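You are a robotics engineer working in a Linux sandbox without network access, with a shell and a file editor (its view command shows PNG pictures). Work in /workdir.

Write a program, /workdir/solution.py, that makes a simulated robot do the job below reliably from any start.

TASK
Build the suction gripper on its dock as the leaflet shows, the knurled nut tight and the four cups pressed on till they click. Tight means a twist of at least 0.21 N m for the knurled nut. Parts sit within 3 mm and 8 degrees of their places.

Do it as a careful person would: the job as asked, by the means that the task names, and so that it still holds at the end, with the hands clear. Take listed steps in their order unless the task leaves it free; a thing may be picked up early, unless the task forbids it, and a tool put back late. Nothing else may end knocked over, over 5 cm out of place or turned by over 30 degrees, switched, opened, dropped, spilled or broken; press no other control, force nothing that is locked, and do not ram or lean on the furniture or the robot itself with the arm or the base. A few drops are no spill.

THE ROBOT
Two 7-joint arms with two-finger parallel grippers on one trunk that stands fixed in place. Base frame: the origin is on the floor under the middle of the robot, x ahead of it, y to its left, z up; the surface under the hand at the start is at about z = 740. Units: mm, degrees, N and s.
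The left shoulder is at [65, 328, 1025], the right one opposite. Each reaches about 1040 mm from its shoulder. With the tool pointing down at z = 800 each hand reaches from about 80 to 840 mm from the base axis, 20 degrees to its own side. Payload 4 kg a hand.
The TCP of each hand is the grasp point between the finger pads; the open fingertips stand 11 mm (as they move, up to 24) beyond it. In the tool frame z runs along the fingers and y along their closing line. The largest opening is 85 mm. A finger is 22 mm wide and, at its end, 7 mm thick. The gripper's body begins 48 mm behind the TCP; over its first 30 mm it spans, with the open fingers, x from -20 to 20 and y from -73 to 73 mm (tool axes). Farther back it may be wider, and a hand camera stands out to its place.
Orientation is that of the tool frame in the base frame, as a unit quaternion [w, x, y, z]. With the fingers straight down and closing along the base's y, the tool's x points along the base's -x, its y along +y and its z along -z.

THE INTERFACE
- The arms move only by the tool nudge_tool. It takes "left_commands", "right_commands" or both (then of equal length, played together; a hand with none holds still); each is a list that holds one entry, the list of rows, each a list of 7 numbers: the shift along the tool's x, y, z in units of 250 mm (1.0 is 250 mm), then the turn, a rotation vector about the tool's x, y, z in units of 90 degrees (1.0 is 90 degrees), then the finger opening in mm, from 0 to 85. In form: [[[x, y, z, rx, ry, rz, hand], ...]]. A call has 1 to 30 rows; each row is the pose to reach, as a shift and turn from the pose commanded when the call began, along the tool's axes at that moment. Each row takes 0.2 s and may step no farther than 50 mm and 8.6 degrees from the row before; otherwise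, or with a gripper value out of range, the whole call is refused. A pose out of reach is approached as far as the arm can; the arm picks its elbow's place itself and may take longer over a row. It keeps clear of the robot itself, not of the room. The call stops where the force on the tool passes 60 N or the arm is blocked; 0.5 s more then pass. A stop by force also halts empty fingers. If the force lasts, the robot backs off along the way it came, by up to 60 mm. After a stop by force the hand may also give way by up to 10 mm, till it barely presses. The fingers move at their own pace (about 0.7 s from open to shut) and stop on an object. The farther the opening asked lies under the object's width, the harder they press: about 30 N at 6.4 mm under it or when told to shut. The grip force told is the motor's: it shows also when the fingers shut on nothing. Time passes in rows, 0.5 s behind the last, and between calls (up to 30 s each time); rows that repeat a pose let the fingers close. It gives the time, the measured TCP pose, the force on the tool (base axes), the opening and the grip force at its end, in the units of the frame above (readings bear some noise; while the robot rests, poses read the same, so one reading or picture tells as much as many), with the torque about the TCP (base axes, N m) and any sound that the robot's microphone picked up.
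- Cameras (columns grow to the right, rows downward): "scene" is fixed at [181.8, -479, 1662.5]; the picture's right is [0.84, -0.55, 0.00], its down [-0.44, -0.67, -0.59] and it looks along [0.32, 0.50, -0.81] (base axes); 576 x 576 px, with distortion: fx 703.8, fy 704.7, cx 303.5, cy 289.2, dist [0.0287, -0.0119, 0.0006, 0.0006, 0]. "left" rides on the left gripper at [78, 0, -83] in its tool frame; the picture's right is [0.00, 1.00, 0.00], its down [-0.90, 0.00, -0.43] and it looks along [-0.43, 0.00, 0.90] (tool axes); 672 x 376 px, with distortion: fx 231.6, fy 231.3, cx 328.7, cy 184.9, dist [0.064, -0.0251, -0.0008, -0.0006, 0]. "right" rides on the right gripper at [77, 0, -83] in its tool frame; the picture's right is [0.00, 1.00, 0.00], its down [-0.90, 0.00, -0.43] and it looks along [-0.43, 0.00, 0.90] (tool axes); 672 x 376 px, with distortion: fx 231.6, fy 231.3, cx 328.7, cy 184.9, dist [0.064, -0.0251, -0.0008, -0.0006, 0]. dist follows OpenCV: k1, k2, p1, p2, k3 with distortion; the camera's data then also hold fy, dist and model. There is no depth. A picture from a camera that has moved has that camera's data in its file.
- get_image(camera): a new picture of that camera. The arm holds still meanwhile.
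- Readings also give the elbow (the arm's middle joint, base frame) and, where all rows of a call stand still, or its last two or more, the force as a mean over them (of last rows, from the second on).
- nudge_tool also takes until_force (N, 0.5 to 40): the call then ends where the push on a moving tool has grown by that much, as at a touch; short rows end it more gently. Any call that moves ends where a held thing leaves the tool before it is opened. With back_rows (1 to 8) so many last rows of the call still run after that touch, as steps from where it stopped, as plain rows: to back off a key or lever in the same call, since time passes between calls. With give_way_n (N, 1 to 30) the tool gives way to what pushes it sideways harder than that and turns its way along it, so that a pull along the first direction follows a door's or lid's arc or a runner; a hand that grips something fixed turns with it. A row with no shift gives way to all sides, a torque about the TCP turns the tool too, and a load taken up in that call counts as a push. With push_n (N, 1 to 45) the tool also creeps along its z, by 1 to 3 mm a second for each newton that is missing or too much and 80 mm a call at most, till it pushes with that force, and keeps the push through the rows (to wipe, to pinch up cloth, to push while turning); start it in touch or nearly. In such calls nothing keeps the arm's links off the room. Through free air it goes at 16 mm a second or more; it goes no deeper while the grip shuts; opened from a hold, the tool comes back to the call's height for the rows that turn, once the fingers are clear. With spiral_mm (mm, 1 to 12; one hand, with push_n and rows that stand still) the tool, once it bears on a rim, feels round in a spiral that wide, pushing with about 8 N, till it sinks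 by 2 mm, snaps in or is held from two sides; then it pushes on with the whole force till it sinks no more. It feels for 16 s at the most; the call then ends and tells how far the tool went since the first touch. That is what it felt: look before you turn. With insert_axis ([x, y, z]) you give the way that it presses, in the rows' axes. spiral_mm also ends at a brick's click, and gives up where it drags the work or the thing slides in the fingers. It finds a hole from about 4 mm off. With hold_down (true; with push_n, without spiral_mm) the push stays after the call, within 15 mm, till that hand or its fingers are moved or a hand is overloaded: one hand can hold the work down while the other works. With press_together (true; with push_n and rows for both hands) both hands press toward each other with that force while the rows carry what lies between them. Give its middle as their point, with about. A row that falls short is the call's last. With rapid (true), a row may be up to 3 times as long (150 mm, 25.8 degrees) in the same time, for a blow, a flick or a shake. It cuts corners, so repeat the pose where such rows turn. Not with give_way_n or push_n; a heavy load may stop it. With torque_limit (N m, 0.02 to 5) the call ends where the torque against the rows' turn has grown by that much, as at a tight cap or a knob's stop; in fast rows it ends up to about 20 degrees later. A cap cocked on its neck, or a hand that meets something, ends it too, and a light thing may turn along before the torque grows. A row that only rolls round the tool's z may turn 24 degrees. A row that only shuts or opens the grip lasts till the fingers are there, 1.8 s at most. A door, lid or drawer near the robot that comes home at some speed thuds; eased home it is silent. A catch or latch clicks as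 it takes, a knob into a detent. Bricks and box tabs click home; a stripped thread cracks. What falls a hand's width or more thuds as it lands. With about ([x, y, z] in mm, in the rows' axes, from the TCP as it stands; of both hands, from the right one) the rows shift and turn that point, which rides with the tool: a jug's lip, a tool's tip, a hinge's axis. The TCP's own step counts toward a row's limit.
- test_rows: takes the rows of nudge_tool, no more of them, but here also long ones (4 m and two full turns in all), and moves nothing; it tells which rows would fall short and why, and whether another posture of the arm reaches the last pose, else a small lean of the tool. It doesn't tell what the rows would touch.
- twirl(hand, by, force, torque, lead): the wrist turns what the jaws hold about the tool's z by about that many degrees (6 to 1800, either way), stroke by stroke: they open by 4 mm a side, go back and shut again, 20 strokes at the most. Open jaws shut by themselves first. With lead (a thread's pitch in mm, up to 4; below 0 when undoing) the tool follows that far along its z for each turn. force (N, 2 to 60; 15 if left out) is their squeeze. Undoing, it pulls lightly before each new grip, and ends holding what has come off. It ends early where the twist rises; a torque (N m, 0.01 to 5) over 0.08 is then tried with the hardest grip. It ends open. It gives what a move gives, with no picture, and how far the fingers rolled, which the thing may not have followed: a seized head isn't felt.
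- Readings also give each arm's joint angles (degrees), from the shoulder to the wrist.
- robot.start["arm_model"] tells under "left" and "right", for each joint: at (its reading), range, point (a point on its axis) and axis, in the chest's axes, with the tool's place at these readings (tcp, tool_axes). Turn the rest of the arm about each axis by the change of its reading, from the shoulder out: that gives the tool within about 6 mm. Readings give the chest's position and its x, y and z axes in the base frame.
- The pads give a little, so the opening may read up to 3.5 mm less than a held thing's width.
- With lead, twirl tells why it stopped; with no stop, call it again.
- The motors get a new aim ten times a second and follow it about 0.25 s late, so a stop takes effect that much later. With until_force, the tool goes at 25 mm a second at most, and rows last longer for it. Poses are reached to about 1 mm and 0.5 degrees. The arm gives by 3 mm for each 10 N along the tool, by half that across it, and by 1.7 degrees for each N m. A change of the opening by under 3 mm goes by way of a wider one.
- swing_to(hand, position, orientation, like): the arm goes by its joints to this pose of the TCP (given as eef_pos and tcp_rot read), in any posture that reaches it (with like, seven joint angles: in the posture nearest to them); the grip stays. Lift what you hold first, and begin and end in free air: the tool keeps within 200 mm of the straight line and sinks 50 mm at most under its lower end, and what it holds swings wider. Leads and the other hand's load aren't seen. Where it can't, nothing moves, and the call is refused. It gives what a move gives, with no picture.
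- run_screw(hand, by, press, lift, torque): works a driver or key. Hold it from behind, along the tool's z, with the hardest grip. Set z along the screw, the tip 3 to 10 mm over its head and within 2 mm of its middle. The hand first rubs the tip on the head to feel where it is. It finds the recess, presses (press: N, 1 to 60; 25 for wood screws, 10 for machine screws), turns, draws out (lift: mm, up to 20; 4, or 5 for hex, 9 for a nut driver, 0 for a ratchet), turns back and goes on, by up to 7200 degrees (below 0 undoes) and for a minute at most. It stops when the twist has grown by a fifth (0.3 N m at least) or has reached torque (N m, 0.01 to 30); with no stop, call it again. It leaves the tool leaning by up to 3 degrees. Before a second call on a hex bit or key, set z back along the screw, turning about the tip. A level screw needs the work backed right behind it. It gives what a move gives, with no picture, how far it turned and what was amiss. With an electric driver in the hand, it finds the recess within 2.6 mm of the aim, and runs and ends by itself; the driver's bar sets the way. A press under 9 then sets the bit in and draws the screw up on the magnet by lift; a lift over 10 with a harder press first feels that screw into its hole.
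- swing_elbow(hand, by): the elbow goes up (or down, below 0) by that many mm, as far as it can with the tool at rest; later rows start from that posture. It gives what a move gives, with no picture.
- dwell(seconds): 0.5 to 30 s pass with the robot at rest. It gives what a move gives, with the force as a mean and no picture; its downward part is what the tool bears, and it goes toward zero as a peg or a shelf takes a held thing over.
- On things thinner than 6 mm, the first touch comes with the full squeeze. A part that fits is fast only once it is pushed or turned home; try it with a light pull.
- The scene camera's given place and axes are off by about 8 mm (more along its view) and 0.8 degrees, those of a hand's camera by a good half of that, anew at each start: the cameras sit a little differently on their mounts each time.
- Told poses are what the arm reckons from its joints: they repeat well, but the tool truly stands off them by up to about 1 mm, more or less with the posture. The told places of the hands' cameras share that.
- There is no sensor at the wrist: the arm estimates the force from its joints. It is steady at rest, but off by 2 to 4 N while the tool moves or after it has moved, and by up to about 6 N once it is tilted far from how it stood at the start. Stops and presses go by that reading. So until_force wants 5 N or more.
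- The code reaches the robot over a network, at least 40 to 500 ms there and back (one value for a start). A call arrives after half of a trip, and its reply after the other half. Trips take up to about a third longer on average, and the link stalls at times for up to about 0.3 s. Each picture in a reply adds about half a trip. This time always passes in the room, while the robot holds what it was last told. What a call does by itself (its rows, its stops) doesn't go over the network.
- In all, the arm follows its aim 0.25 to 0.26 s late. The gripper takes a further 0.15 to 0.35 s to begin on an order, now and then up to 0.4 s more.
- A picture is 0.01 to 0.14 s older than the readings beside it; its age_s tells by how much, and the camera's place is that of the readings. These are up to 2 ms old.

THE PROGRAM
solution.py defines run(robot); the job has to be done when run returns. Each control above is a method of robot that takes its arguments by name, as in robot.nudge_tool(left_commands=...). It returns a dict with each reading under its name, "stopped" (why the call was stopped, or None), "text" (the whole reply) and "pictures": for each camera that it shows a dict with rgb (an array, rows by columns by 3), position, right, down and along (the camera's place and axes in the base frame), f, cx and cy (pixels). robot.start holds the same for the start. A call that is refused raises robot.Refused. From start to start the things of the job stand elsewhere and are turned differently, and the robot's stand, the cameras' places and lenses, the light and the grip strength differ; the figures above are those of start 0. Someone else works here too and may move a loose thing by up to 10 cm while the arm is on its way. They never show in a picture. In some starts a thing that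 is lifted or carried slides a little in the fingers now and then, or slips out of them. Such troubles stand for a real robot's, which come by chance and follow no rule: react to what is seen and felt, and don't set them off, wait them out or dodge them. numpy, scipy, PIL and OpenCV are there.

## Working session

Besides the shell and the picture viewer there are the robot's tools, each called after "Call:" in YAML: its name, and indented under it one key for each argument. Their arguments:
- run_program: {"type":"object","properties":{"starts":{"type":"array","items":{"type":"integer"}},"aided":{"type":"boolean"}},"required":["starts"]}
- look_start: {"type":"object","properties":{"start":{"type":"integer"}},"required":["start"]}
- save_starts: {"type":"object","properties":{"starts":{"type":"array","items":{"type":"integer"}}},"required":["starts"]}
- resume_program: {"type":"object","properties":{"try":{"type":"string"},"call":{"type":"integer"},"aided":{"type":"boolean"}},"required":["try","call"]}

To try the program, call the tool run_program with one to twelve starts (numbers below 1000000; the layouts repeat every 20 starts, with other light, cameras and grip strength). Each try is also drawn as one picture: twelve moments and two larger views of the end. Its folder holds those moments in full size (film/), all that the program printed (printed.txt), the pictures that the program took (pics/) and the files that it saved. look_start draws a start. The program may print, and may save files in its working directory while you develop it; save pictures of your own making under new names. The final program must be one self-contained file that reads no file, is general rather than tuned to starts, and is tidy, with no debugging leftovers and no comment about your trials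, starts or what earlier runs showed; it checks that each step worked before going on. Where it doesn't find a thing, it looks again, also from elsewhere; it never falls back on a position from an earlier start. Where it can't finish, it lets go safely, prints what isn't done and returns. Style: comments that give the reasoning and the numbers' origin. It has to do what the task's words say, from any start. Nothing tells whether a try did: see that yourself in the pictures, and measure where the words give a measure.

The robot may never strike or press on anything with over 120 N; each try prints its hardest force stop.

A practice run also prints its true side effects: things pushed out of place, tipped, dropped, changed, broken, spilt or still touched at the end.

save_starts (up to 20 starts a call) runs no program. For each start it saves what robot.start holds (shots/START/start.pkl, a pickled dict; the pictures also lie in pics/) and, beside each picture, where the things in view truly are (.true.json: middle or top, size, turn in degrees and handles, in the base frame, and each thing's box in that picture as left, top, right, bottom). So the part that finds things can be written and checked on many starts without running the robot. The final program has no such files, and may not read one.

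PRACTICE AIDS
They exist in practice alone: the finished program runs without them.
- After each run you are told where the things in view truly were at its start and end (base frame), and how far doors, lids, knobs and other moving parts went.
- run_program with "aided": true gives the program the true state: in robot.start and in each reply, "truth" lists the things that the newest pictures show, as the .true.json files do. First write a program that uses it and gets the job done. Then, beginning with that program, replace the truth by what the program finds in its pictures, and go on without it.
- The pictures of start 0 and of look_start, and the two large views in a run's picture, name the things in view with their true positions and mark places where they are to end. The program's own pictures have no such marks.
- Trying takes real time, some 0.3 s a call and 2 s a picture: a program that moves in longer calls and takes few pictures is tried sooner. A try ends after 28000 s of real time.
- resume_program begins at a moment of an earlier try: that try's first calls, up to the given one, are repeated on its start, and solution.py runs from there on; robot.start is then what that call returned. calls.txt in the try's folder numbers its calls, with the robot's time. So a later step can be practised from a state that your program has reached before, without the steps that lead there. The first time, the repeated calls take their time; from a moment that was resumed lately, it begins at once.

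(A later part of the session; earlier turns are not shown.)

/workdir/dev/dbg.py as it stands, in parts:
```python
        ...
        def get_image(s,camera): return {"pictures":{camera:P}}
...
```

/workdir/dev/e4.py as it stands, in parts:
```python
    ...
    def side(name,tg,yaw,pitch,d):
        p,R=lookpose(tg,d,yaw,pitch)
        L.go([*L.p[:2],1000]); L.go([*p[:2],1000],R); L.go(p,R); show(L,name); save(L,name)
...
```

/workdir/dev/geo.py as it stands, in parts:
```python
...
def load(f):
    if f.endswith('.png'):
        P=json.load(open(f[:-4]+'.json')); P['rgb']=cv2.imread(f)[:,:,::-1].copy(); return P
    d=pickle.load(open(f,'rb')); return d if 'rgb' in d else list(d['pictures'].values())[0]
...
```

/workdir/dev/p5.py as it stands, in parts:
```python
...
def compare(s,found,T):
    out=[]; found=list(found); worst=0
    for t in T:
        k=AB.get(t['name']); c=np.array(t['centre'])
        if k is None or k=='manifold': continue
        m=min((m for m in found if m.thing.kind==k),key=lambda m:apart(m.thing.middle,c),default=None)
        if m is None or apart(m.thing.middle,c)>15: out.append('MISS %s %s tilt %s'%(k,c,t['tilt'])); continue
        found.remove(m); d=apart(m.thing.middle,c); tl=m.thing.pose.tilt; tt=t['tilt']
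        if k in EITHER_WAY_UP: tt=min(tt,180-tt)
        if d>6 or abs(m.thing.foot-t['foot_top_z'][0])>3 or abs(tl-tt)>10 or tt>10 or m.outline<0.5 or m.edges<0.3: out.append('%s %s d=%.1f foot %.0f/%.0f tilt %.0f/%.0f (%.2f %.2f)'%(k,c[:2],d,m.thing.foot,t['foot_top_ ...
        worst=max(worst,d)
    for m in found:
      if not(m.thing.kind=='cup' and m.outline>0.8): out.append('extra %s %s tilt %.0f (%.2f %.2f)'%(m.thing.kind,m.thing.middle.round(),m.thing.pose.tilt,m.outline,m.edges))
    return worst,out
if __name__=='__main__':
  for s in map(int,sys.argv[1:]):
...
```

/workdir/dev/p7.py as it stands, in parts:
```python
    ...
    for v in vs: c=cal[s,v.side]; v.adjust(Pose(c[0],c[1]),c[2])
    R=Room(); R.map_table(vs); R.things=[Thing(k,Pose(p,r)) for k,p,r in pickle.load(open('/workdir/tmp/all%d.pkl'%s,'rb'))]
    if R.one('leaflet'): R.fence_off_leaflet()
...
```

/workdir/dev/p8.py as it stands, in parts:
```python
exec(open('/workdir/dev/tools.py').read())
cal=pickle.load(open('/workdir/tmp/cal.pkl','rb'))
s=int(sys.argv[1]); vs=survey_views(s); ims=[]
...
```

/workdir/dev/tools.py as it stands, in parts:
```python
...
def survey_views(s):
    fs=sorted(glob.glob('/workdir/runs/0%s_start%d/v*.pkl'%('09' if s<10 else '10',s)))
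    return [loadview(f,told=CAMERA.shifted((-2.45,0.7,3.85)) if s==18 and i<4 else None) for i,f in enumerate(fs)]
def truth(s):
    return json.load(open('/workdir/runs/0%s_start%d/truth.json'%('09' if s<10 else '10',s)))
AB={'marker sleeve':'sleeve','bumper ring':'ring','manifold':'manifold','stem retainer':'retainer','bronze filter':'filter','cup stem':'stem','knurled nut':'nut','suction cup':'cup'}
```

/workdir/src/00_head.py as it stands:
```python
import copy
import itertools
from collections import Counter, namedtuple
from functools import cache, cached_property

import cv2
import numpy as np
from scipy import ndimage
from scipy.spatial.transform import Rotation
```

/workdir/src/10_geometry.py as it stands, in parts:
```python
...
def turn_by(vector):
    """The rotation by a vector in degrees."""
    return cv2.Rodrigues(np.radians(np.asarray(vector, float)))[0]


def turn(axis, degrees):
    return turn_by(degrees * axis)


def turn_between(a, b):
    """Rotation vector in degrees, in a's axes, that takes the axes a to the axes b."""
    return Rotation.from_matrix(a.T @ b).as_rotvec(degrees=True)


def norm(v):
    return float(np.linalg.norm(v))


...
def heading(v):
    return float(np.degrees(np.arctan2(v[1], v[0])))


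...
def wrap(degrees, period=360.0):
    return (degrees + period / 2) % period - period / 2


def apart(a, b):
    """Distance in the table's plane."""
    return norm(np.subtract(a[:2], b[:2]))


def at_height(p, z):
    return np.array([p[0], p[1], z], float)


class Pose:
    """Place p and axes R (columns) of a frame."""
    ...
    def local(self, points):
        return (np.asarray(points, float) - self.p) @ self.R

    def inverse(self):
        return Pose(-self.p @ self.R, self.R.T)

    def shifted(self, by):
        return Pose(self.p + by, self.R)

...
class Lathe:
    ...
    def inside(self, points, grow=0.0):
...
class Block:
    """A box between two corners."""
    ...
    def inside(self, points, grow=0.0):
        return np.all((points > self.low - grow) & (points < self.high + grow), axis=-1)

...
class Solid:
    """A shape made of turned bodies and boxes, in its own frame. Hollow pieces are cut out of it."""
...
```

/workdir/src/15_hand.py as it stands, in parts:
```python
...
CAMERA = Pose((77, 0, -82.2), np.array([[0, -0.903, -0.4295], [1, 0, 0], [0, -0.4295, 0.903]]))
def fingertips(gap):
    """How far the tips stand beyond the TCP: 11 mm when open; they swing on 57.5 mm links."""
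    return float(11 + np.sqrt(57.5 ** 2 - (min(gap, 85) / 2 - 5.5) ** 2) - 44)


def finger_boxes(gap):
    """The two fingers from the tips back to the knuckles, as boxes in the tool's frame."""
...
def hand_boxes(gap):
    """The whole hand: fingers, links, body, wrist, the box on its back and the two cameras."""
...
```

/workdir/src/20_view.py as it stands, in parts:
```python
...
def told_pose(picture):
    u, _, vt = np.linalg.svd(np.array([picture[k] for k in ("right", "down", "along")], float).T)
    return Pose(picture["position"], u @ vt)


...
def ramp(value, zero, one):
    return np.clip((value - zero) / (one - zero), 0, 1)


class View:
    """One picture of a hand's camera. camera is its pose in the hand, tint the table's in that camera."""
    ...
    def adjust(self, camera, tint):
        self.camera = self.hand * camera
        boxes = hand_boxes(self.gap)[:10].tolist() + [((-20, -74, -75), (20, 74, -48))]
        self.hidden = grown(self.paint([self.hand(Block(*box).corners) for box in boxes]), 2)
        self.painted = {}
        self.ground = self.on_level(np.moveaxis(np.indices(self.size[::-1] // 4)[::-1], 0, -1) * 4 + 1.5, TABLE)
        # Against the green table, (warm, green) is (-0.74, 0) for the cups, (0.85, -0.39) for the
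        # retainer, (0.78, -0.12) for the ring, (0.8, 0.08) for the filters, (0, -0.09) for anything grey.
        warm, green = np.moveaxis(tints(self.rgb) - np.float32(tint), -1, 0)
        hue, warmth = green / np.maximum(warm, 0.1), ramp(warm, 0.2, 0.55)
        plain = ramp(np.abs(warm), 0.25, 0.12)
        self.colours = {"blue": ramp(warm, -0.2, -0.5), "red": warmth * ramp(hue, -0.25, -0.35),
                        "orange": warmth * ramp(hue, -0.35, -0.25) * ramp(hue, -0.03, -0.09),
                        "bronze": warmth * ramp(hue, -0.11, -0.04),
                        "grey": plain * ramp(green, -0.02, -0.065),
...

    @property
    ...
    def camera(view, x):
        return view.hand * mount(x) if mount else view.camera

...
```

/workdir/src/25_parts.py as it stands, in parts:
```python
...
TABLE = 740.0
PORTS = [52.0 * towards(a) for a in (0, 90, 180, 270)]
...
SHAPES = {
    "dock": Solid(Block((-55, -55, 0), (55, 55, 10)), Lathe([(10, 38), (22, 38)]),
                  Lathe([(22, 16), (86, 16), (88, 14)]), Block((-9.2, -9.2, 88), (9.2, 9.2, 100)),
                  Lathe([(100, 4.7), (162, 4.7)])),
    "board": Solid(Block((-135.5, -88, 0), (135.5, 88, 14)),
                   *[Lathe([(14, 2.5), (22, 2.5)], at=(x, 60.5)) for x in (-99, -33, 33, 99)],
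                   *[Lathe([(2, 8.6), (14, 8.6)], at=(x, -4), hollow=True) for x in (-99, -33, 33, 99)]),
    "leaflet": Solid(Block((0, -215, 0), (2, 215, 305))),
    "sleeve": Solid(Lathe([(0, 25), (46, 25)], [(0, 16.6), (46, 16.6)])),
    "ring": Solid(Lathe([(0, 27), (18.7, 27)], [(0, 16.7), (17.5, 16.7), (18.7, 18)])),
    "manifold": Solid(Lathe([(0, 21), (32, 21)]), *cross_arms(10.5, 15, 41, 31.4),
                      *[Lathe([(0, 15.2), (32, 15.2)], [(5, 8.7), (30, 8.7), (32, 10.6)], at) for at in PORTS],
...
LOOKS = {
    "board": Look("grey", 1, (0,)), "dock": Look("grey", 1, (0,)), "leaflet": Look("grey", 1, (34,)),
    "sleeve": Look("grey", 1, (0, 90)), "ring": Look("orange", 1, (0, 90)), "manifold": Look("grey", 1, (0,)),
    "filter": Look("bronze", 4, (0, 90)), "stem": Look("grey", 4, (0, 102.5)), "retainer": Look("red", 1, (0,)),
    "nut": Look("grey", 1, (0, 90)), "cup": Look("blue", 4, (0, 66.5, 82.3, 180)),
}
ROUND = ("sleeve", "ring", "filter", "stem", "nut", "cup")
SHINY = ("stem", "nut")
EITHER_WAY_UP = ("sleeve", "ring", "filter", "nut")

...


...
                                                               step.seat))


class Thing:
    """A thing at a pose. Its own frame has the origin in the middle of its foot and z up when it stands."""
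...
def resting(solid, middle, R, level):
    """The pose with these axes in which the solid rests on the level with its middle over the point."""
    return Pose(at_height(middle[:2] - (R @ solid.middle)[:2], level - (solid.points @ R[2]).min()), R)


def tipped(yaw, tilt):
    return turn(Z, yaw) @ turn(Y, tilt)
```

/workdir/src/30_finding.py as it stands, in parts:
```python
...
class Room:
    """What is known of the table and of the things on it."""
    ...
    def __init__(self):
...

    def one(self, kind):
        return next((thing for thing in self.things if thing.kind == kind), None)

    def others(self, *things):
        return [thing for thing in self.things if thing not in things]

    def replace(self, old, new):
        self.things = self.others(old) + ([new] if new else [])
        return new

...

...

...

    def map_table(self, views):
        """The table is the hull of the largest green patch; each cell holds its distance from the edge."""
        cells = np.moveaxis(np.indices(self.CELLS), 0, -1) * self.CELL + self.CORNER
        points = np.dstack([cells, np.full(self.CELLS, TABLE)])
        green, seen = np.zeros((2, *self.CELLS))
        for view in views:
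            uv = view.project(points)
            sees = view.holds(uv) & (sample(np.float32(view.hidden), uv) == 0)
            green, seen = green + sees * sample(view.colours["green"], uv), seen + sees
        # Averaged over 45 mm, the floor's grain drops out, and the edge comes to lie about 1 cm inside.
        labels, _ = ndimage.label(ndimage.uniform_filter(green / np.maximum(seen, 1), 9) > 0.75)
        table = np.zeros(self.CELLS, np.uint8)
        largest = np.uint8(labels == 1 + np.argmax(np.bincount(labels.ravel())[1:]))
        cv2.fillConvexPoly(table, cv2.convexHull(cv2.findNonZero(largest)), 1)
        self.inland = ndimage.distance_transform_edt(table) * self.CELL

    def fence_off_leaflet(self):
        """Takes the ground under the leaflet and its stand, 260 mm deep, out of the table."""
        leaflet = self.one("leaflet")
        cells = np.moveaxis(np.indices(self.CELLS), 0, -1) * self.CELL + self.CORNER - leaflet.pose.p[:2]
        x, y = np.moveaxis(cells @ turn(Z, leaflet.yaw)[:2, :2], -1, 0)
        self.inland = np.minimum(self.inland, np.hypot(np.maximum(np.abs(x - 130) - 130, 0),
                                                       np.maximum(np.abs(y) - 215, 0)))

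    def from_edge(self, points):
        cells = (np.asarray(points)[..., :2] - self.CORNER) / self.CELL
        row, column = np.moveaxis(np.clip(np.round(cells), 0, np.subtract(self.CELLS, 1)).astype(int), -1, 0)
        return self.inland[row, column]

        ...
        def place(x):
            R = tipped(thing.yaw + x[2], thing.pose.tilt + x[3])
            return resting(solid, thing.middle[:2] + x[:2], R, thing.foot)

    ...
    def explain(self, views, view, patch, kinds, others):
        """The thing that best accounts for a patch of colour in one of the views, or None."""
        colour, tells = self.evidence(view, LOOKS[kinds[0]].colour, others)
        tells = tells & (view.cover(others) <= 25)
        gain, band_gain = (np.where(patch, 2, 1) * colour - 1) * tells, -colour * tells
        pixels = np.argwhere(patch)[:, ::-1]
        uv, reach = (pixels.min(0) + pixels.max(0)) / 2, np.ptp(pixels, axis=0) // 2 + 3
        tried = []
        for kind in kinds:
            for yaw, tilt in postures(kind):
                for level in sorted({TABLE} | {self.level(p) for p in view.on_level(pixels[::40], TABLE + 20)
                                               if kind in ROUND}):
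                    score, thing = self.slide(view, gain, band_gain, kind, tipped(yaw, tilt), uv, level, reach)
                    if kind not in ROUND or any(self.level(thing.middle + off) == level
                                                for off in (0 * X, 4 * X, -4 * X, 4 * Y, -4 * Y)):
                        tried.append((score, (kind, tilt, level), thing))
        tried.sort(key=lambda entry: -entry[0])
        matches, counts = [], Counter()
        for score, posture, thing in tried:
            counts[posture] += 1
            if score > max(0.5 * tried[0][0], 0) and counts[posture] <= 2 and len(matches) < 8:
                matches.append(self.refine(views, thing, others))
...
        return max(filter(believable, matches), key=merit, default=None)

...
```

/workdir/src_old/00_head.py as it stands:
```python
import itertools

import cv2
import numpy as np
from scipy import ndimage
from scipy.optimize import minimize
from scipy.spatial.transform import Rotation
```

```bash
cd /workdir && python3 - <<'E'
p='src/20_view.py'; s=open(p).read()
s=s.replace('''"green": plain * ramp(green, -0.05, -0.02)}''','''
                        "green": ramp(np.abs(warm), 0.15, 0.08) * ramp(green, -0.05, -0.02)}''').replace("-0.065), \n","-0.065),\n")
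open(p,'w').write(s)
p='src/00_head.py'; s=open(p).read()
s=s.replace("import cached_property","import cache, cached_property").replace("from scipy.optimize import minimize\n","")
open(p,'w').write(s)
p='src/25_parts.py'; s=open(p).read()
s=s.replace('''"leaflet": Solid(Block((0, -215, 0), (2, 215, 305))),''','''"leaflet": Solid(Block((0, -215, 0), (2, 215, 305))),''')
s=s.replace('''EITHER_WAY_UP = ("sleeve", "ring", "filter", "nut")
''','''EITHER_WAY_UP = ("sleeve", "ring", "filter", "nut")

# The leaflet's steps in their order: the part, its port (None: the dock's middle), the height of its foot
# over the table once it is home, and the height of what it has to find (the rod's tip, a port, a barb).
Step = namedtuple("Step", "kind port seat entry")
STEPS = [Step("sleeve", None, 22, 162), Step("ring", None, 68, 162), Step("manifold", None, 88, 162),
         *[Step("filter", port, 93, 120) for port in range(4)],
         *[Step("stem", port, 112, 120) for port in range(4)],
         Step("retainer", None, 128, 162), Step("nut", None, 145.7, 162),
         *[Step("cup", port, 150, 162) for port in range(4)]]


def seat_of(step, dock, twist):
    """Where a step's part belongs; twist is the manifold's turn on the dock's square, in degrees."""
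    return dock * Pose(0 * Z, turn(Z, twist)) * Pose(at_height(0 * Z if step.port is None else PORTS[step.port],
                                                               step.seat))
''')
open(p,'w').write(s)
E
cat > src/40_arm.py <<'E'
# ---------------------------------------------------------------- the arms

UPPER_ARM, FOREARM, WRIST_TO_TCP = 420.8, 314.3, 309.4  # from robot.start["arm_model"]
JOINT_SIGNS = {"left": np.array([-1, 1, 1, 1, 1, 1, 1]), "right": np.array([1, 1, -1, 1, -1, 1, -1])}
CRUISE = TABLE + 230  # a TCP this high carries any part over the rod


class Trouble(Exception):
    """Something that the program has no answer to."""


def pointing(yaw, lean=0.0):
    """Tool axes with the fingers down and the camera's side towards the heading yaw.

    A lean above 0 swings the hand's body away from that side, so that the camera rises.
    """
    return turn(Z, yaw) @ turn(Y, -lean) @ np.diag([1.0, -1.0, -1.0])


def yaw_and_lean(hand):
    return heading(hand.R[:, 1]) + 90, float(np.degrees(np.arcsin(hand.R[2, 0])))


def overhead(point, height, yaw=0.0):
    """The hand's pose with its camera looking straight down on the point from this height over the table."""
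    R = pointing(yaw, 25.4)
    return Pose(at_height(point, TABLE + height) - R @ CAMERA.p, R)


class Arm:
    def __init__(self, robot, side):
        self.robot, self.side, self.reply = robot, side, robot.start
        self.sign = 1 if side == "left" else -1
        self.shoulder = np.array(robot.start["chest position"]) + at_height(
            robot.start["arm_model"][side]["point"][0], 0)
        self.offset = np.zeros(3)
        self.pose, self.gap = self.measured(), 85.0
        self.camera = self.told_camera = self.pose.inverse() * told_pose(robot.start["pictures"][side])
        self.tint = np.zeros(2)
        self.park = overhead((350, self.sign * 500), 380)

    def read(self, name):
        return np.array(self.reply[f"{self.side}_{name}"], float)

    def measured(self):
        w, x, y, z = self.read("tcp_rot")
        return Pose(self.read("eef_pos") + self.offset, Rotation.from_quat([x, y, z, w]).as_matrix())

    @property
    def opening(self):
        return float(self.read("finger_gap"))

    def joints(self, pose):
        """Joint angles for a pose with the elbow up (the links' 12 mm offsets left out), or None."""
        wrist = pose.p - WRIST_TO_TCP * pose.axis - self.shoulder
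        far = norm(wrist)
        if not 260 < far < UPPER_ARM + FOREARM - 8:
            return None
        azimuth = heading(wrist)
        shoulder = np.degrees(np.arccos(wrist[2] / far)
                              - np.arccos((UPPER_ARM ** 2 - FOREARM ** 2 + far ** 2) / (2 * UPPER_ARM * far)))
        elbow = np.degrees(np.arccos((far ** 2 - UPPER_ARM ** 2 - FOREARM ** 2) / (2 * UPPER_ARM * FOREARM)))
        m = (turn(Z, azimuth) @ turn(Y, shoulder + elbow)).T @ pose.R * [-1, -1, 1]
        return np.array([azimuth, shoulder, 0, elbow, heading(m[:, 2]), np.degrees(np.arccos(m[2, 2])),
                         heading((-m[2, 0], m[2, 1]))])

    def reaches(self, pose, spare=10):
        """Whether the pose is in reach with some degrees to spare, clear of the trunk and the parked arm."""
        j, wrist = self.joints(pose), pose.p - WRIST_TO_TCP * pose.axis
        return (j is not None and abs(j[4]) < 130 - spare and 5 + spare < j[5] < 117 - spare / 2
                and abs(j[6]) < 175 - spare and abs(j[0]) < 100 and wrist[0] > 290 - 0.8 * min(abs(wrist[1]), 200)
                and min(self.sign * wrist[1], self.sign * pose.p[1]) > -240)

    def between(self, start, goal):
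        """The way from start to goal as a function of 0..1, turning the way round that the wrist allows."""
        roll = wrap(yaw_and_lean(goal)[0] - yaw_and_lean(start)[0])
        a, b = self.joints(start), self.joints(goal)
        if a is not None and b is not None and norm(goal.p - start.p) + abs(roll) > 30:
            roll += 360 * round(((b[0] - b[6]) - (a[0] - a[6]) - roll) / 360)
        rest = turn_between(start.R, turn(Z, -roll) @ goal.R)
        return lambda s: Pose(start.p + s * (goal.p - start.p), turn(Z, s * roll) @ start.R @ turn_by(s * rest))

    def steps(self, start, goal, pace):
        """Poses for the rows from start to goal, speeding up and slowing down over about two rows."""
        way = self.between(start, goal)
        turned = sum(norm(turn_between(way(s).R, way(s + 0.25).R)) for s in (0, 0.25, 0.5, 0.75))
        rows = max(norm(goal.p - start.p) / pace, turned / 8.0)
        sizes = np.ones(max(1, int(np.ceil(rows))))
        if norm(goal.p - start.p) > 25:
            sizes = np.r_[0.5, np.ones(int(np.ceil(max(rows - 1, 0)))), 0.5, 0.2]
        return [way(s) for s in np.cumsum(sizes) / sizes.sum()]

    def move(self, *goals, pace=45.0, rest=0, gap=None, **options):
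        """Goes through the goals in straight lines; pace is in mm a row. Returns why it stopped, or None."""
        self.gap = self.gap if gap is None else float(np.clip(gap, 0, 85))
        poses, last = [], self.pose
        for goal in goals:
            poses += self.steps(last, goal, pace)
            last = goal
        poses += [last] * rest
        while poses:
            rows = []
            for pose in poses[:30]:
                turned = turn_between(self.pose.R, pose.R)
                if norm(turned) > 165:
                    break
                rows.append([*(self.pose.local(pose.p) / 250).tolist(), *(turned / 90).tolist(), self.gap])
            self.reply = self.robot.nudge_tool(**{f"{self.side}_commands": [rows]}, **options)
            self.pose, poses = poses[len(rows) - 1], poses[len(rows):]
            stopped, now = self.reply["stopped"], self.measured()
            if not stopped and not options and "short" in self.reply["text"]:
                stopped = "fell short"
            if stopped or "push_n" in options:
                self.pose = now
            if stopped:
                return stopped
        return None

    def grip(self, gap):
        self.move(rest=1, gap=gap)
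        return self.opening

    def swing(self, goal):
        """Goes by the joints, into the posture with the elbow up."""
        x, y, z, w = Rotation.from_matrix(goal.R).as_quat().tolist()
        self.reply = self.robot.swing_to(hand=self.side, position=(goal.p - self.offset).tolist(),
                                         orientation=[w, x, y, z],
                                         like=(self.joints(goal) * JOINT_SIGNS[self.side]).tolist())
        self.pose = self.measured()

    def raise_elbow(self):
        """The elbow sinks sideways little by little, and the reach is reckoned with it up."""
        if abs(self.read("joint angles")[2]) > 20:
            self.reply = self.robot.swing_elbow(hand=self.side, by=300)
            self.pose = self.measured()

    def look(self):
        """A picture of this hand's camera. It also tells where the hand is, more finely than the readings."""
        picture = self.robot.get_image(camera=self.side)["pictures"][self.side]
        hand = told_pose(picture) * self.told_camera.inverse()
        self.offset, self.pose = self.offset + hand.p - self.measured().p, hand
        return View(picture, hand, self.opening, self.camera, self.tint)
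E
cat > src/50_planning.py <<'E'
# ---------------------------------------------------------------- room for the hand

HEADROOM = 3.0  # under the hand; heights are known to about 1 mm
MARGINS = {9: 0.0, 5: 0.4, 3: 1.2, 2: 2.5}  # room beside the hand in mm, and the cost of having no more


@cache
def underside(opening, width, lean):
    """Points on what faces down of a hand that shuts from the opening to the width, at yaw 0."""
    # The parts behind the fingers are given 3 mm more, since a small turn of the hand moves them.
    fingers = [Block(*box) for gap in (opening, width) for box in finger_boxes(gap)]
    body = [Block(low - 3, high + 3) for low, high in hand_boxes(opening)[len(fingers) // 2:]]
    points = np.vstack([block.skin(3) for block in fingers] + [block.skin(6) for block in body])
    R = pointing(0, lean)
    covered = np.any([block.inside(points - R[2], 0.01) for block in fingers + body], 0)
    return points[~covered] @ R.T


def hand_points(hand, opening, width):
    yaw, lean = yaw_and_lean(hand)
    return underside(round(opening), round(width), round(lean)) @ turn(Z, yaw).T + hand.p


class Terrain:
    """The height of the things over each square millimetre of the table."""

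    def __init__(self, things):
        self.maps = {0: np.zeros(np.multiply(Room.CELLS, int(Room.CELL)), np.uint8)}
        hulls = [hull for thing in things if thing.kind != "leaflet" for hull in thing.hulls]
        for leaflet in (thing for thing in things if thing.kind == "leaflet"):
            hulls += [leaflet.pose(Block((0, -215, z), (2, 215, z + 5)).corners) for z in range(0, 305, 5)]
        for hull in sorted(hulls, key=lambda hull: hull[:, 2].max()):
            outline = cv2.convexHull(np.int32((hull[:, 1::-1] - Room.CORNER[::-1]) * 16))
            cv2.fillConvexPoly(self.maps[0], outline, int(min(round(hull[:, 2].max() - TABLE), 255)), shift=4)

    def rise(self, points, margin):
        """How far the points have to rise to have headroom over all that lies within the margin beside them."""
        if margin not in self.maps:
            disc = cv2.getStructuringElement(cv2.MORPH_ELLIPSE, (2 * margin + 1,) * 2)
            self.maps[margin] = cv2.dilate(self.maps[0], disc)
        heights = self.maps[margin]
        row, column = np.clip(points[:, :2] - Room.CORNER + 0.5, 0, np.subtract(heights.shape, 1)).astype(int).T
        return float(np.max(heights[row, column] - points[:, 2])) + TABLE + HEADROOM

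    def fit(self, points, most_rise=0.0):
        """The cost of coming straight down to the points or a little short of them, and how far short."""
        options = []
        for margin, cost in reversed(MARGINS.items()):
            rise = max(self.rise(points, margin), 0)
            if rise > most_rise + 0.01:
                break
            options.append((cost + 0.06 * rise, rise))
        return min(options, default=(np.inf, 0))


# ---------------------------------------------------------------- ways to hold a part

# Stretches of a part's axis beside which the pads can bear: from, to, the width there, and the opening that
# passes over the part with about 5 mm a side. The crosses are taken at the hub, between their arms.
ZONES = {"sleeve": [(0, 46, 50, 60)], "ring": [(0, 18.7, 54, 64)], "manifold": [(2, 31, 52.8, 66)],
         "filter": [(0, 18, 16, 26)], "stem": [(16, 38, 14, 25), (8, 16, 23.2, 33)],
         "retainer": [(5, 17.5, 28.2, 39)], "nut": [(0, 14.6, 31, 41)],
         "cup": [(30, 35.5, 41, 50), (17, 24.8, 36.4, 50)]}
# How far over its seat a part may be let go: the palm meets the rod, or the fingers the manifold, before the
# part is home, and it slides down the column or the port from there. The nut's thread starts 10 mm up.
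SLIDES = {"sleeve": 42, "ring": 24, "filter": 22, "nut": 9}

Hold = namedtuple("Hold", "part width opening cost")  # part: its pose in the hand
Pick = namedtuple("Pick", "cost arm part hand hold")
Plan = namedtuple("Plan", "cost pick put step")  # put: the hand's pose at the end; step: None on the table


def part_axes(kind, yaw, tilt):
    """A part's axes when its y or its diagonal lies along the closing line of a hand at this yaw."""
    return tipped(yaw, tilt) @ turn(Z, 0 if kind in ROUND else 45)


@cache
def all_holds(kind, angle):
    """The holds, best first, in which the hand's lean and the part's tilt add up to the angle."""
    R, holds = pointing(0).T @ part_axes(kind, 0, angle), []
    shifts = np.array([(x, 0, z) for x in np.arange(-21, 22, 1.5) for z in np.arange(-25, 25, 1.0)])
    for first, last, width, opening in ZONES[kind]:
        along = np.linspace(first, last, 41)
        origins = shifts + fingertips(width) * Z - (first + last) / 2 * R[:, 2]
        line = origins[:, None] + along[:, None] * R[:, 2] - fingertips(width) * Z
        on_pad = (np.abs(line[..., 0]) < 10) & (line[..., 2] < -1) & (line[..., 2] > -36)
        for origin, points, on in zip(origins, line, on_pad):
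            borne = on.mean() * (last - first)
            if borne >= 5:
                # Good is a long line of contact, near the pad's middle line and 11 mm behind its tip.
                x, _, z = points[on].mean(0)
                holds.append(Hold(Pose(origin, R), width, opening, 4 / borne + abs(x) / 11 + abs(z + 11) / 15))
    return sorted(holds, key=lambda hold: hold.cost)


def clear_of_hand(kind, hold):
    """Whether nothing of the part but where it is gripped comes within 1 mm of the hand."""
    skin = hold.part(SHAPES[kind].skin)
    boxes = hand_boxes(hold.width + (1 if kind in ROUND else 3))[:, :, None] + np.array([[[-1, 0, -1]], [[1, 0, 1]]])
    return not np.all((skin > boxes[:, 0]) & (skin < boxes[:, 1]), -1).any()


@cache
def useful_holds(kind, lean, tilt, new_tilt):
    """The best hold that keeps the hand off the table before and after, and ones that keep it ever higher."""
    def over_foot(hold, lean):
        R = pointing(0, lean)
        foot = (hold.part.p + SHAPES[kind].points @ hold.part.R.T) @ R[2]
        return underside(round(hold.opening), round(hold.width), round(lean))[:, 2].min() - foot.min()

    found, least = [], HEADROOM
    for hold in all_holds(kind, lean + tilt):
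        if over_foot(hold, lean) >= least and over_foot(hold, lean + tilt - new_tilt) >= 0 \
                and clear_of_hand(kind, hold):
            found.append(hold)
            least = over_foot(hold, lean) + 1.9
    return found


# ---------------------------------------------------------------- what to do next


class Planner:
    """Works out, from what is known of the room, which hand takes which part how and where to."""

    def __init__(self, room, arms):
        self.room, self.arms = room, arms

    @staticmethod
    def effort(arm, hand):
        """The cost of a pose for an arm: infinite if it, or the height to travel at, is out of reach."""
        if not (arm.reaches(hand) and arm.reaches(Pose(at_height(hand.p, CRUISE), hand.R))):
            return np.inf
        return (abs(arm.joints(hand)[6]) / 165) ** 4 + max(apart(hand.p, arm.shoulder) - 500, 0) / 300

    def picks(self, part, terrain, leans, turn_to=None):
        """For each arm and hold the best way to take the part, so that it can be set down at the tilt turn_to."""
        if part.lies:
            sides = [(part.yaw, round(part.pose.tilt)), (part.yaw + 180, -round(part.pose.tilt))]
        elif part.kind in ROUND:
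            sides = [(yaw, 180 * (not part.stands)) for yaw in range(0, 360, 10)]
        else:
            sides = [(part.yaw + yaw, 0) for yaw in (45, 135, 225, 315)]
        best = {}
        for (yaw, tilt), lean in itertools.product(sides, leans):
            axes = part_axes(part.kind, yaw, tilt)
            if abs(tilt) == 180 and lean > 0:
                tilt = -180
            new_tilt = tilt if turn_to is None else np.sign(tilt) * turn_to
            if abs(lean + tilt - new_tilt) > 60:
                continue
            for hold in useful_holds(part.kind, lean, tilt, new_tilt):
                hand = Pose(part.pose.p, axes) * hold.part.inverse()
                cost = terrain.fit(hand_points(hand, hold.opening, hold.width))[0] + hold.cost
                cost += (abs(lean) + abs(lean + tilt - new_tilt)) / 30
                for arm in self.arms if cost < np.inf else ():
                    # A hand that already hovers there has just seen the part, and is best left as it is.
                    total = cost + self.effort(arm, hand) + min(apart(arm.pose.p, hand.p), 150) / 300 \
                        + min(norm(turn_between(arm.pose.R, hand.R)), 25) / 80
                    key = arm, id(hold), lean + tilt - new_tilt
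                    if total < best.get(key, (np.inf,))[0]:
                        best[key] = Pick(total, arm, part, hand, hold)
        return sorted(((pick, key[2]) for key, pick in best.items()), key=lambda entry: entry[0].cost)

    def puts(self, pick, lean, yaws, place, terrain, most_rise):
        """The poses of the hand, with their costs, that bring the part to place(its axes)."""
        for yaw in yaws:
            hand = place(pointing(yaw, lean) @ pick.hold.part.R) * pick.hold.part.inverse()
            cost = self.effort(pick.arm, hand) + abs(wrap(yaw - yaw_and_lean(pick.hand)[0])) / 400
            if cost < np.inf:
                tight, rise = terrain.fit(hand_points(hand, pick.hold.opening, pick.hold.width), most_rise)
                if tight < np.inf:
                    yield cost + tight, hand.shifted(rise * Z)

    def mounting(self, part, step, things):
        """The best plan that takes a standing part straight to its seat among these things, or None."""
        if not part.stands:
            return None
        terrain, seat = Terrain([thing for thing in things if thing is not part]), self.room.seat(step)
        yaws = range(0, 360, 10) if part.kind in ROUND else seat.yaw + np.arange(45, 360, 90)
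        best = Plan(np.inf, None, None, None)
        # The nut is run down by the wrist, so the tool must stand along the rod.
        for pick, lean in self.picks(part, terrain, (0,) if part.kind == "nut" else (0, -12, 12)):
            if pick.cost < best.cost:
                for cost, hand in self.puts(pick, lean, yaws, lambda R: Pose(seat.p, R), terrain,
                                            SLIDES.get(part.kind, 0)):
                    if pick.cost + cost < best.cost:
                        best = Plan(pick.cost + cost, pick, hand, step)
        return best if best.pick else None

    def free_spots(self, part, terrain):
        """Places on the bare table with room all round, best first: roomy, near the part and easy to reach."""
        room = ndimage.distance_transform_edt(terrain.maps[0][::5, ::5] == 0) * Room.CELL
        room = np.minimum(room, self.room.inland + 20) - part.solid.span / 2
        cells = np.argwhere(room[::5, ::5] > 35) * 5
        spots, room = cells * Room.CELL + Room.CORNER, room[tuple(cells.T)]
        from_dock, from_part = (np.linalg.norm(spots - thing.middle[:2], axis=1)
                                for thing in (self.room.one("dock"), part))
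        stretch = np.min([np.linalg.norm(spots - arm.shoulder[:2], axis=1) for arm in self.arms], 0)
        cost = np.maximum(90 - room, 0) / 25 + (from_part + from_dock) / 500 + np.abs(stretch - 470) / 100
        cost[(from_dock < 190) | (from_part < 40) | (stretch > 620)] = np.inf
        return [spots[i] for i in np.argsort(cost)[:40] if cost[i] < np.inf]

    def leans(self, kind):
        return range(-57, 58, 6) if kind in ROUND else range(-24, 25, 12)

    def setting_down(self, pick, lean, terrain):
        """The best plan that sets a part on a free spot, lying only in a way that lets it be stood up."""
        kind, solid = pick.part.kind, pick.part.solid
        for spot in self.free_spots(pick.part, terrain):
            for cost, hand in sorted(self.puts(pick, lean, range(0, 360, 20), lambda R: resting(solid, spot, R, TABLE),
                                               terrain, HEADROOM + 0.5), key=lambda entry: entry[0]):
                there = Thing(kind, hand * pick.hold.part)
                if cost < 1.5 and (not there.lies or self.picks(there, terrain, self.leans(kind), 0)):
                    return Plan(pick.cost + cost, pick, hand, None)
        return None

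    def shifting(self, part):
        """A plan that takes a part to a free spot, if it can be done so also a step nearer to standing."""
        terrain = Terrain(self.room.others(part))
        # The hand can turn a part by 110 degrees at most, so one on its head is first laid on its side.
        turns = [] if part.stands else [0] if part.lies else [round(LOOKS[part.kind].tilts[-2])]
        for turn_to in turns + [None]:
            leans = self.leans(part.kind) if turn_to is not None else sorted({0, *self.leans(part.kind)})
            for pick, lean in self.picks(part, terrain, leans, turn_to)[:4]:
                plan = self.setting_down(pick, lean, terrain)
                if plan:
                    return plan
        return None

    def freeing(self, part):
        """A plan that shifts the part or else a neighbour that is in its way."""
        near = sorted(self.room.loose(), key=lambda other: apart(other.middle, part.middle))
        plans = (self.shifting(other) for other in near
                 if apart(other.middle, part.middle) < 70 + (other.solid.span + part.solid.span) / 2)
        return next(filter(None, plans), None)

    def next_move(self, step):
        """The plan that brings the step nearer, or None."""
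        room = self.room
        parts = [part for part in room.loose() if part.kind == step.kind]
        if step.kind in ("sleeve", "manifold"):
            # What lies so near the dock that the growing gripper would bar the way to it is shifted first.
            for part in room.loose():
                last = [later for later in STEPS if later.kind == part.kind][-1]
                before = STEPS[:STEPS.index(last)]
                if apart(part.middle, room.one("dock").middle) < 175 and len(before) > 2:
                    things = [thing for thing in room.things if thing.kind not in {s.kind for s in before}
                              or thing.kind == part.kind] + [Thing(s.kind, room.seat(s)) for s in before]
                    plan = self.mounting(part, last, things)
                    if not plan or plan.cost > 4.5:
                        plan = self.freeing(part)
                        if plan:
                            return plan
        plans = [self.mounting(part, step, room.things) for part in parts]
        return min(filter(None, plans), key=lambda plan: plan.cost, default=None) or \
            min(filter(None, map(self.freeing, parts)), key=lambda plan: plan.cost, default=None)
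E
python3 - <<'E'
p='/workdir/src/30_finding.py'; s=open(p).read()
s=s.replace('''        self.things = []
        self.inland = None
''','''        self.things, self.inland = [], None
        self.mounted, self.twist = {}, 0.0
''')
s=s.replace('''    def map_table(self, views):''','''    def loose(self):
        return [thing for thing in self.others(*self.mounted.values()) if thing.kind in ZONES]

    def seat(self, step):
        return seat_of(step, self.one("dock").pose, self.twist)

    def mount(self, step):
        self.mounted[step] = self.replace(self.mounted.get(step), Thing(step.kind, self.seat(step)))

    def map_table(self, views):''')
s=s.replace('''        self.last = matches
''','')
s=s.replace('''        return max(filter(believable, matches)''','''        matches = [match for match in matches if match.thing.kind == "leaflet" or self.from_edge(match.thing.middle) > 8]
        return max(filter(believable, matches)''')
open(p,'w').write(s)
E
cat > dev/dry.py <<'E'
exec(open('/workdir/dev/tools.py').read())
cal=pickle.load(open('/workdir/tmp/cal.pkl','rb'))
class Fake: pass
def setup(s):
    vs=survey_views(s)
    for v in vs: c=cal[s,v.side]; v.adjust(Pose(c[0],c[1]),c[2])
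    R=Room(); R.map_table(vs); R.things=[Thing(k,Pose(p,r)) for k,p,r in pickle.load(open('/workdir/tmp/all%d.pkl'%s,'rb'))]
    if R.one('leaflet'): R.fence_off_leaflet()
    d=R.one('dock'); R.replace(d,Thing('dock',Pose(d.pose.p,turn(Z,wrap(d.yaw,90)))))
    for t in truth(s):   # true places and postures where known
        k=AB[t['name']]; c=np.array(t['centre']); o=min((u for u in R.things if u.kind==k),key=lambda u:apart(u.middle,c))
        if apart(o.middle,c)>15: o=min((u for u in R.things if u.kind==k),key=lambda u:R.from_edge(u.middle))
        tilt=min(LOOKS[k].tilts,key=lambda a:abs(a-t['tilt'])); lev=t['foot_top_z'][0] if tilt in(0,180) else 740
        R.replace(o,Thing(k,resting(SHAPES[k],c,tipped(o.yaw,tilt),lev)))
    rb=Fake(); rb.start=pickle.load(open('/workdir/shots/%d/start.pkl'%s,'rb')); arms=[Arm(rb,x) for x in('left','right')]
    for a in arms: a.pose=a.park
    return R,arms
def show(plan):
    k=plan.pick; y,l=yaw_and_lean(k.hand); y2,l2=yaw_and_lean(plan.put); e=Thing(k.part.kind,plan.put*k.hold.part)
    return '%s %s %s t%.0f c%.1f/%.1f y%.0f l%.0f w%.0f tip%.1f -> %s y%.0f l%.0f'%(k.arm.side[0],k.part.kind,k.part.middle[:2].round(),k.part.pose.tilt,k.cost,plan.cost,wrap(y),l,k.hold.width,k.hold.part.local(fingertips(k.hold.width)*Z)[2],'+%.1f'%(e.foot-740-plan.step.seat) if plan.step else '%s t%.0f +%.1f'%(e.middle[:2].round(),e.pose.tilt,e.foot-740),wrap(y2),l2)
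if __name__=='__main__':
  for s in map(int,sys.argv[2:]):
    R,arms=setup(s); P=Planner(R,arms); print('start',s); t00=time.time()
    for step in STEPS:
        for n in range(14):
            t0=time.time(); plan=P.next_move(step)
            if not plan: print('  NO PLAN',step,[(t.middle.round(),t.pose.tilt) for t in R.loose() if t.kind==step.kind]); break
            if sys.argv[1]=='v' or not plan.step or plan.cost>4: print('  ',show(plan),'%.1fs'%(time.time()-t0),flush=True)
            for a in arms: a.pose=a.park
            plan.pick.arm.pose=plan.put.shifted(80*Z); R.replace(plan.pick.part,None)
            if plan.step: R.mount(step); break
            e=Thing(plan.pick.part.kind,plan.put*plan.pick.hold.part); R.things.append(Thing(e.kind,resting(e.solid,e.middle,tipped(heading(e.pose.axis) if e.lies else e.yaw,e.pose.tilt),740)))
    print('   t=%.0f'%(time.time()-t00))
E
OMP_NUM_THREADS=1 python3 dev/dry.py v 0
```

```text
start 0
   l stem [487.  75.] t0 c1.0/1.0 y-40 l0 w14 tip17.0 -> [300.   0.] t0 +0.0 y-40 l0 8.1s
   l sleeve [444. 233.] t0 c1.3/3.8 y-30 l0 w50 tip35.0 -> +41.9 y-30 l0 4.6s
   l ring [380. 368.] t0 c1.4/2.7 y-30 l0 w54 tip9.4 -> +22.3 y-30 l0 0.8s
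   l manifold [446. 526.] t0 c1.0/1.1 y-13 l0 w53 tip12.5 -> +0.0 y-45 l0 2.4s
   l filter [409.  83.] t0 c2.7/3.9 y10 l12 w16 tip11.3 -> +21.0 y10 l12 1.9s
   l filter [574. 110.] t0 c2.7/3.9 y0 l-12 w16 tip11.3 -> +21.0 y10 l-12 1.3s
   r filter [664. -86.] t0 c2.2/3.8 y20 l0 w16 tip9.0 -> +21.0 y20 l0 1.3s
   r filter [649. -41.] t0 c1.9/3.6 y20 l0 w16 tip9.0 -> +21.0 y40 l0 0.6s
   l stem [300.   0.] t0 c1.0/1.1 y-50 l0 w14 tip17.0 -> +0.0 y-50 l0 1.9s
   l stem [354. 157.] t0 c0.7/0.7 y-50 l0 w14 tip17.0 -> +0.0 y-50 l0 1.2s
   l stem [632. 110.] t0 c1.1/1.1 y-50 l0 w14 tip17.0 -> +0.0 y-50 l0 0.9s
   r stem [ 749. -193.] t0 c2.5/2.8 y10 l12 w14 tip19.2 -> +0.0 y10 l12 0.4s
   l retainer [592. 257.] t0 c1.7/2.2 y9 l0 w28 tip6.2 -> +0.0 y45 l0 0.0s
   l nut [384. 216.] t0 c1.6/1.8 y90 l0 w31 tip3.3 -> +0.0 y50 l0 0.1s
   l cup [ 378. -112.] t0 c1.5/1.6 y50 l0 w41 tip21.8 -> +0.0 y50 l0 1.4s
   l cup [612.  47.] t0 c1.6/1.6 y50 l0 w41 tip21.8 -> +0.0 y50 l0 1.2s
   r cup [ 481. -289.] t0 c1.5/1.9 y10 l0 w41 tip21.8 -> +0.0 y10 l0 0.8s
   r cup [ 575. -290.] t0 c1.3/1.6 y10 l0 w41 tip21.8 -> +0.0 y10 l0 0.6s
   t=29
```

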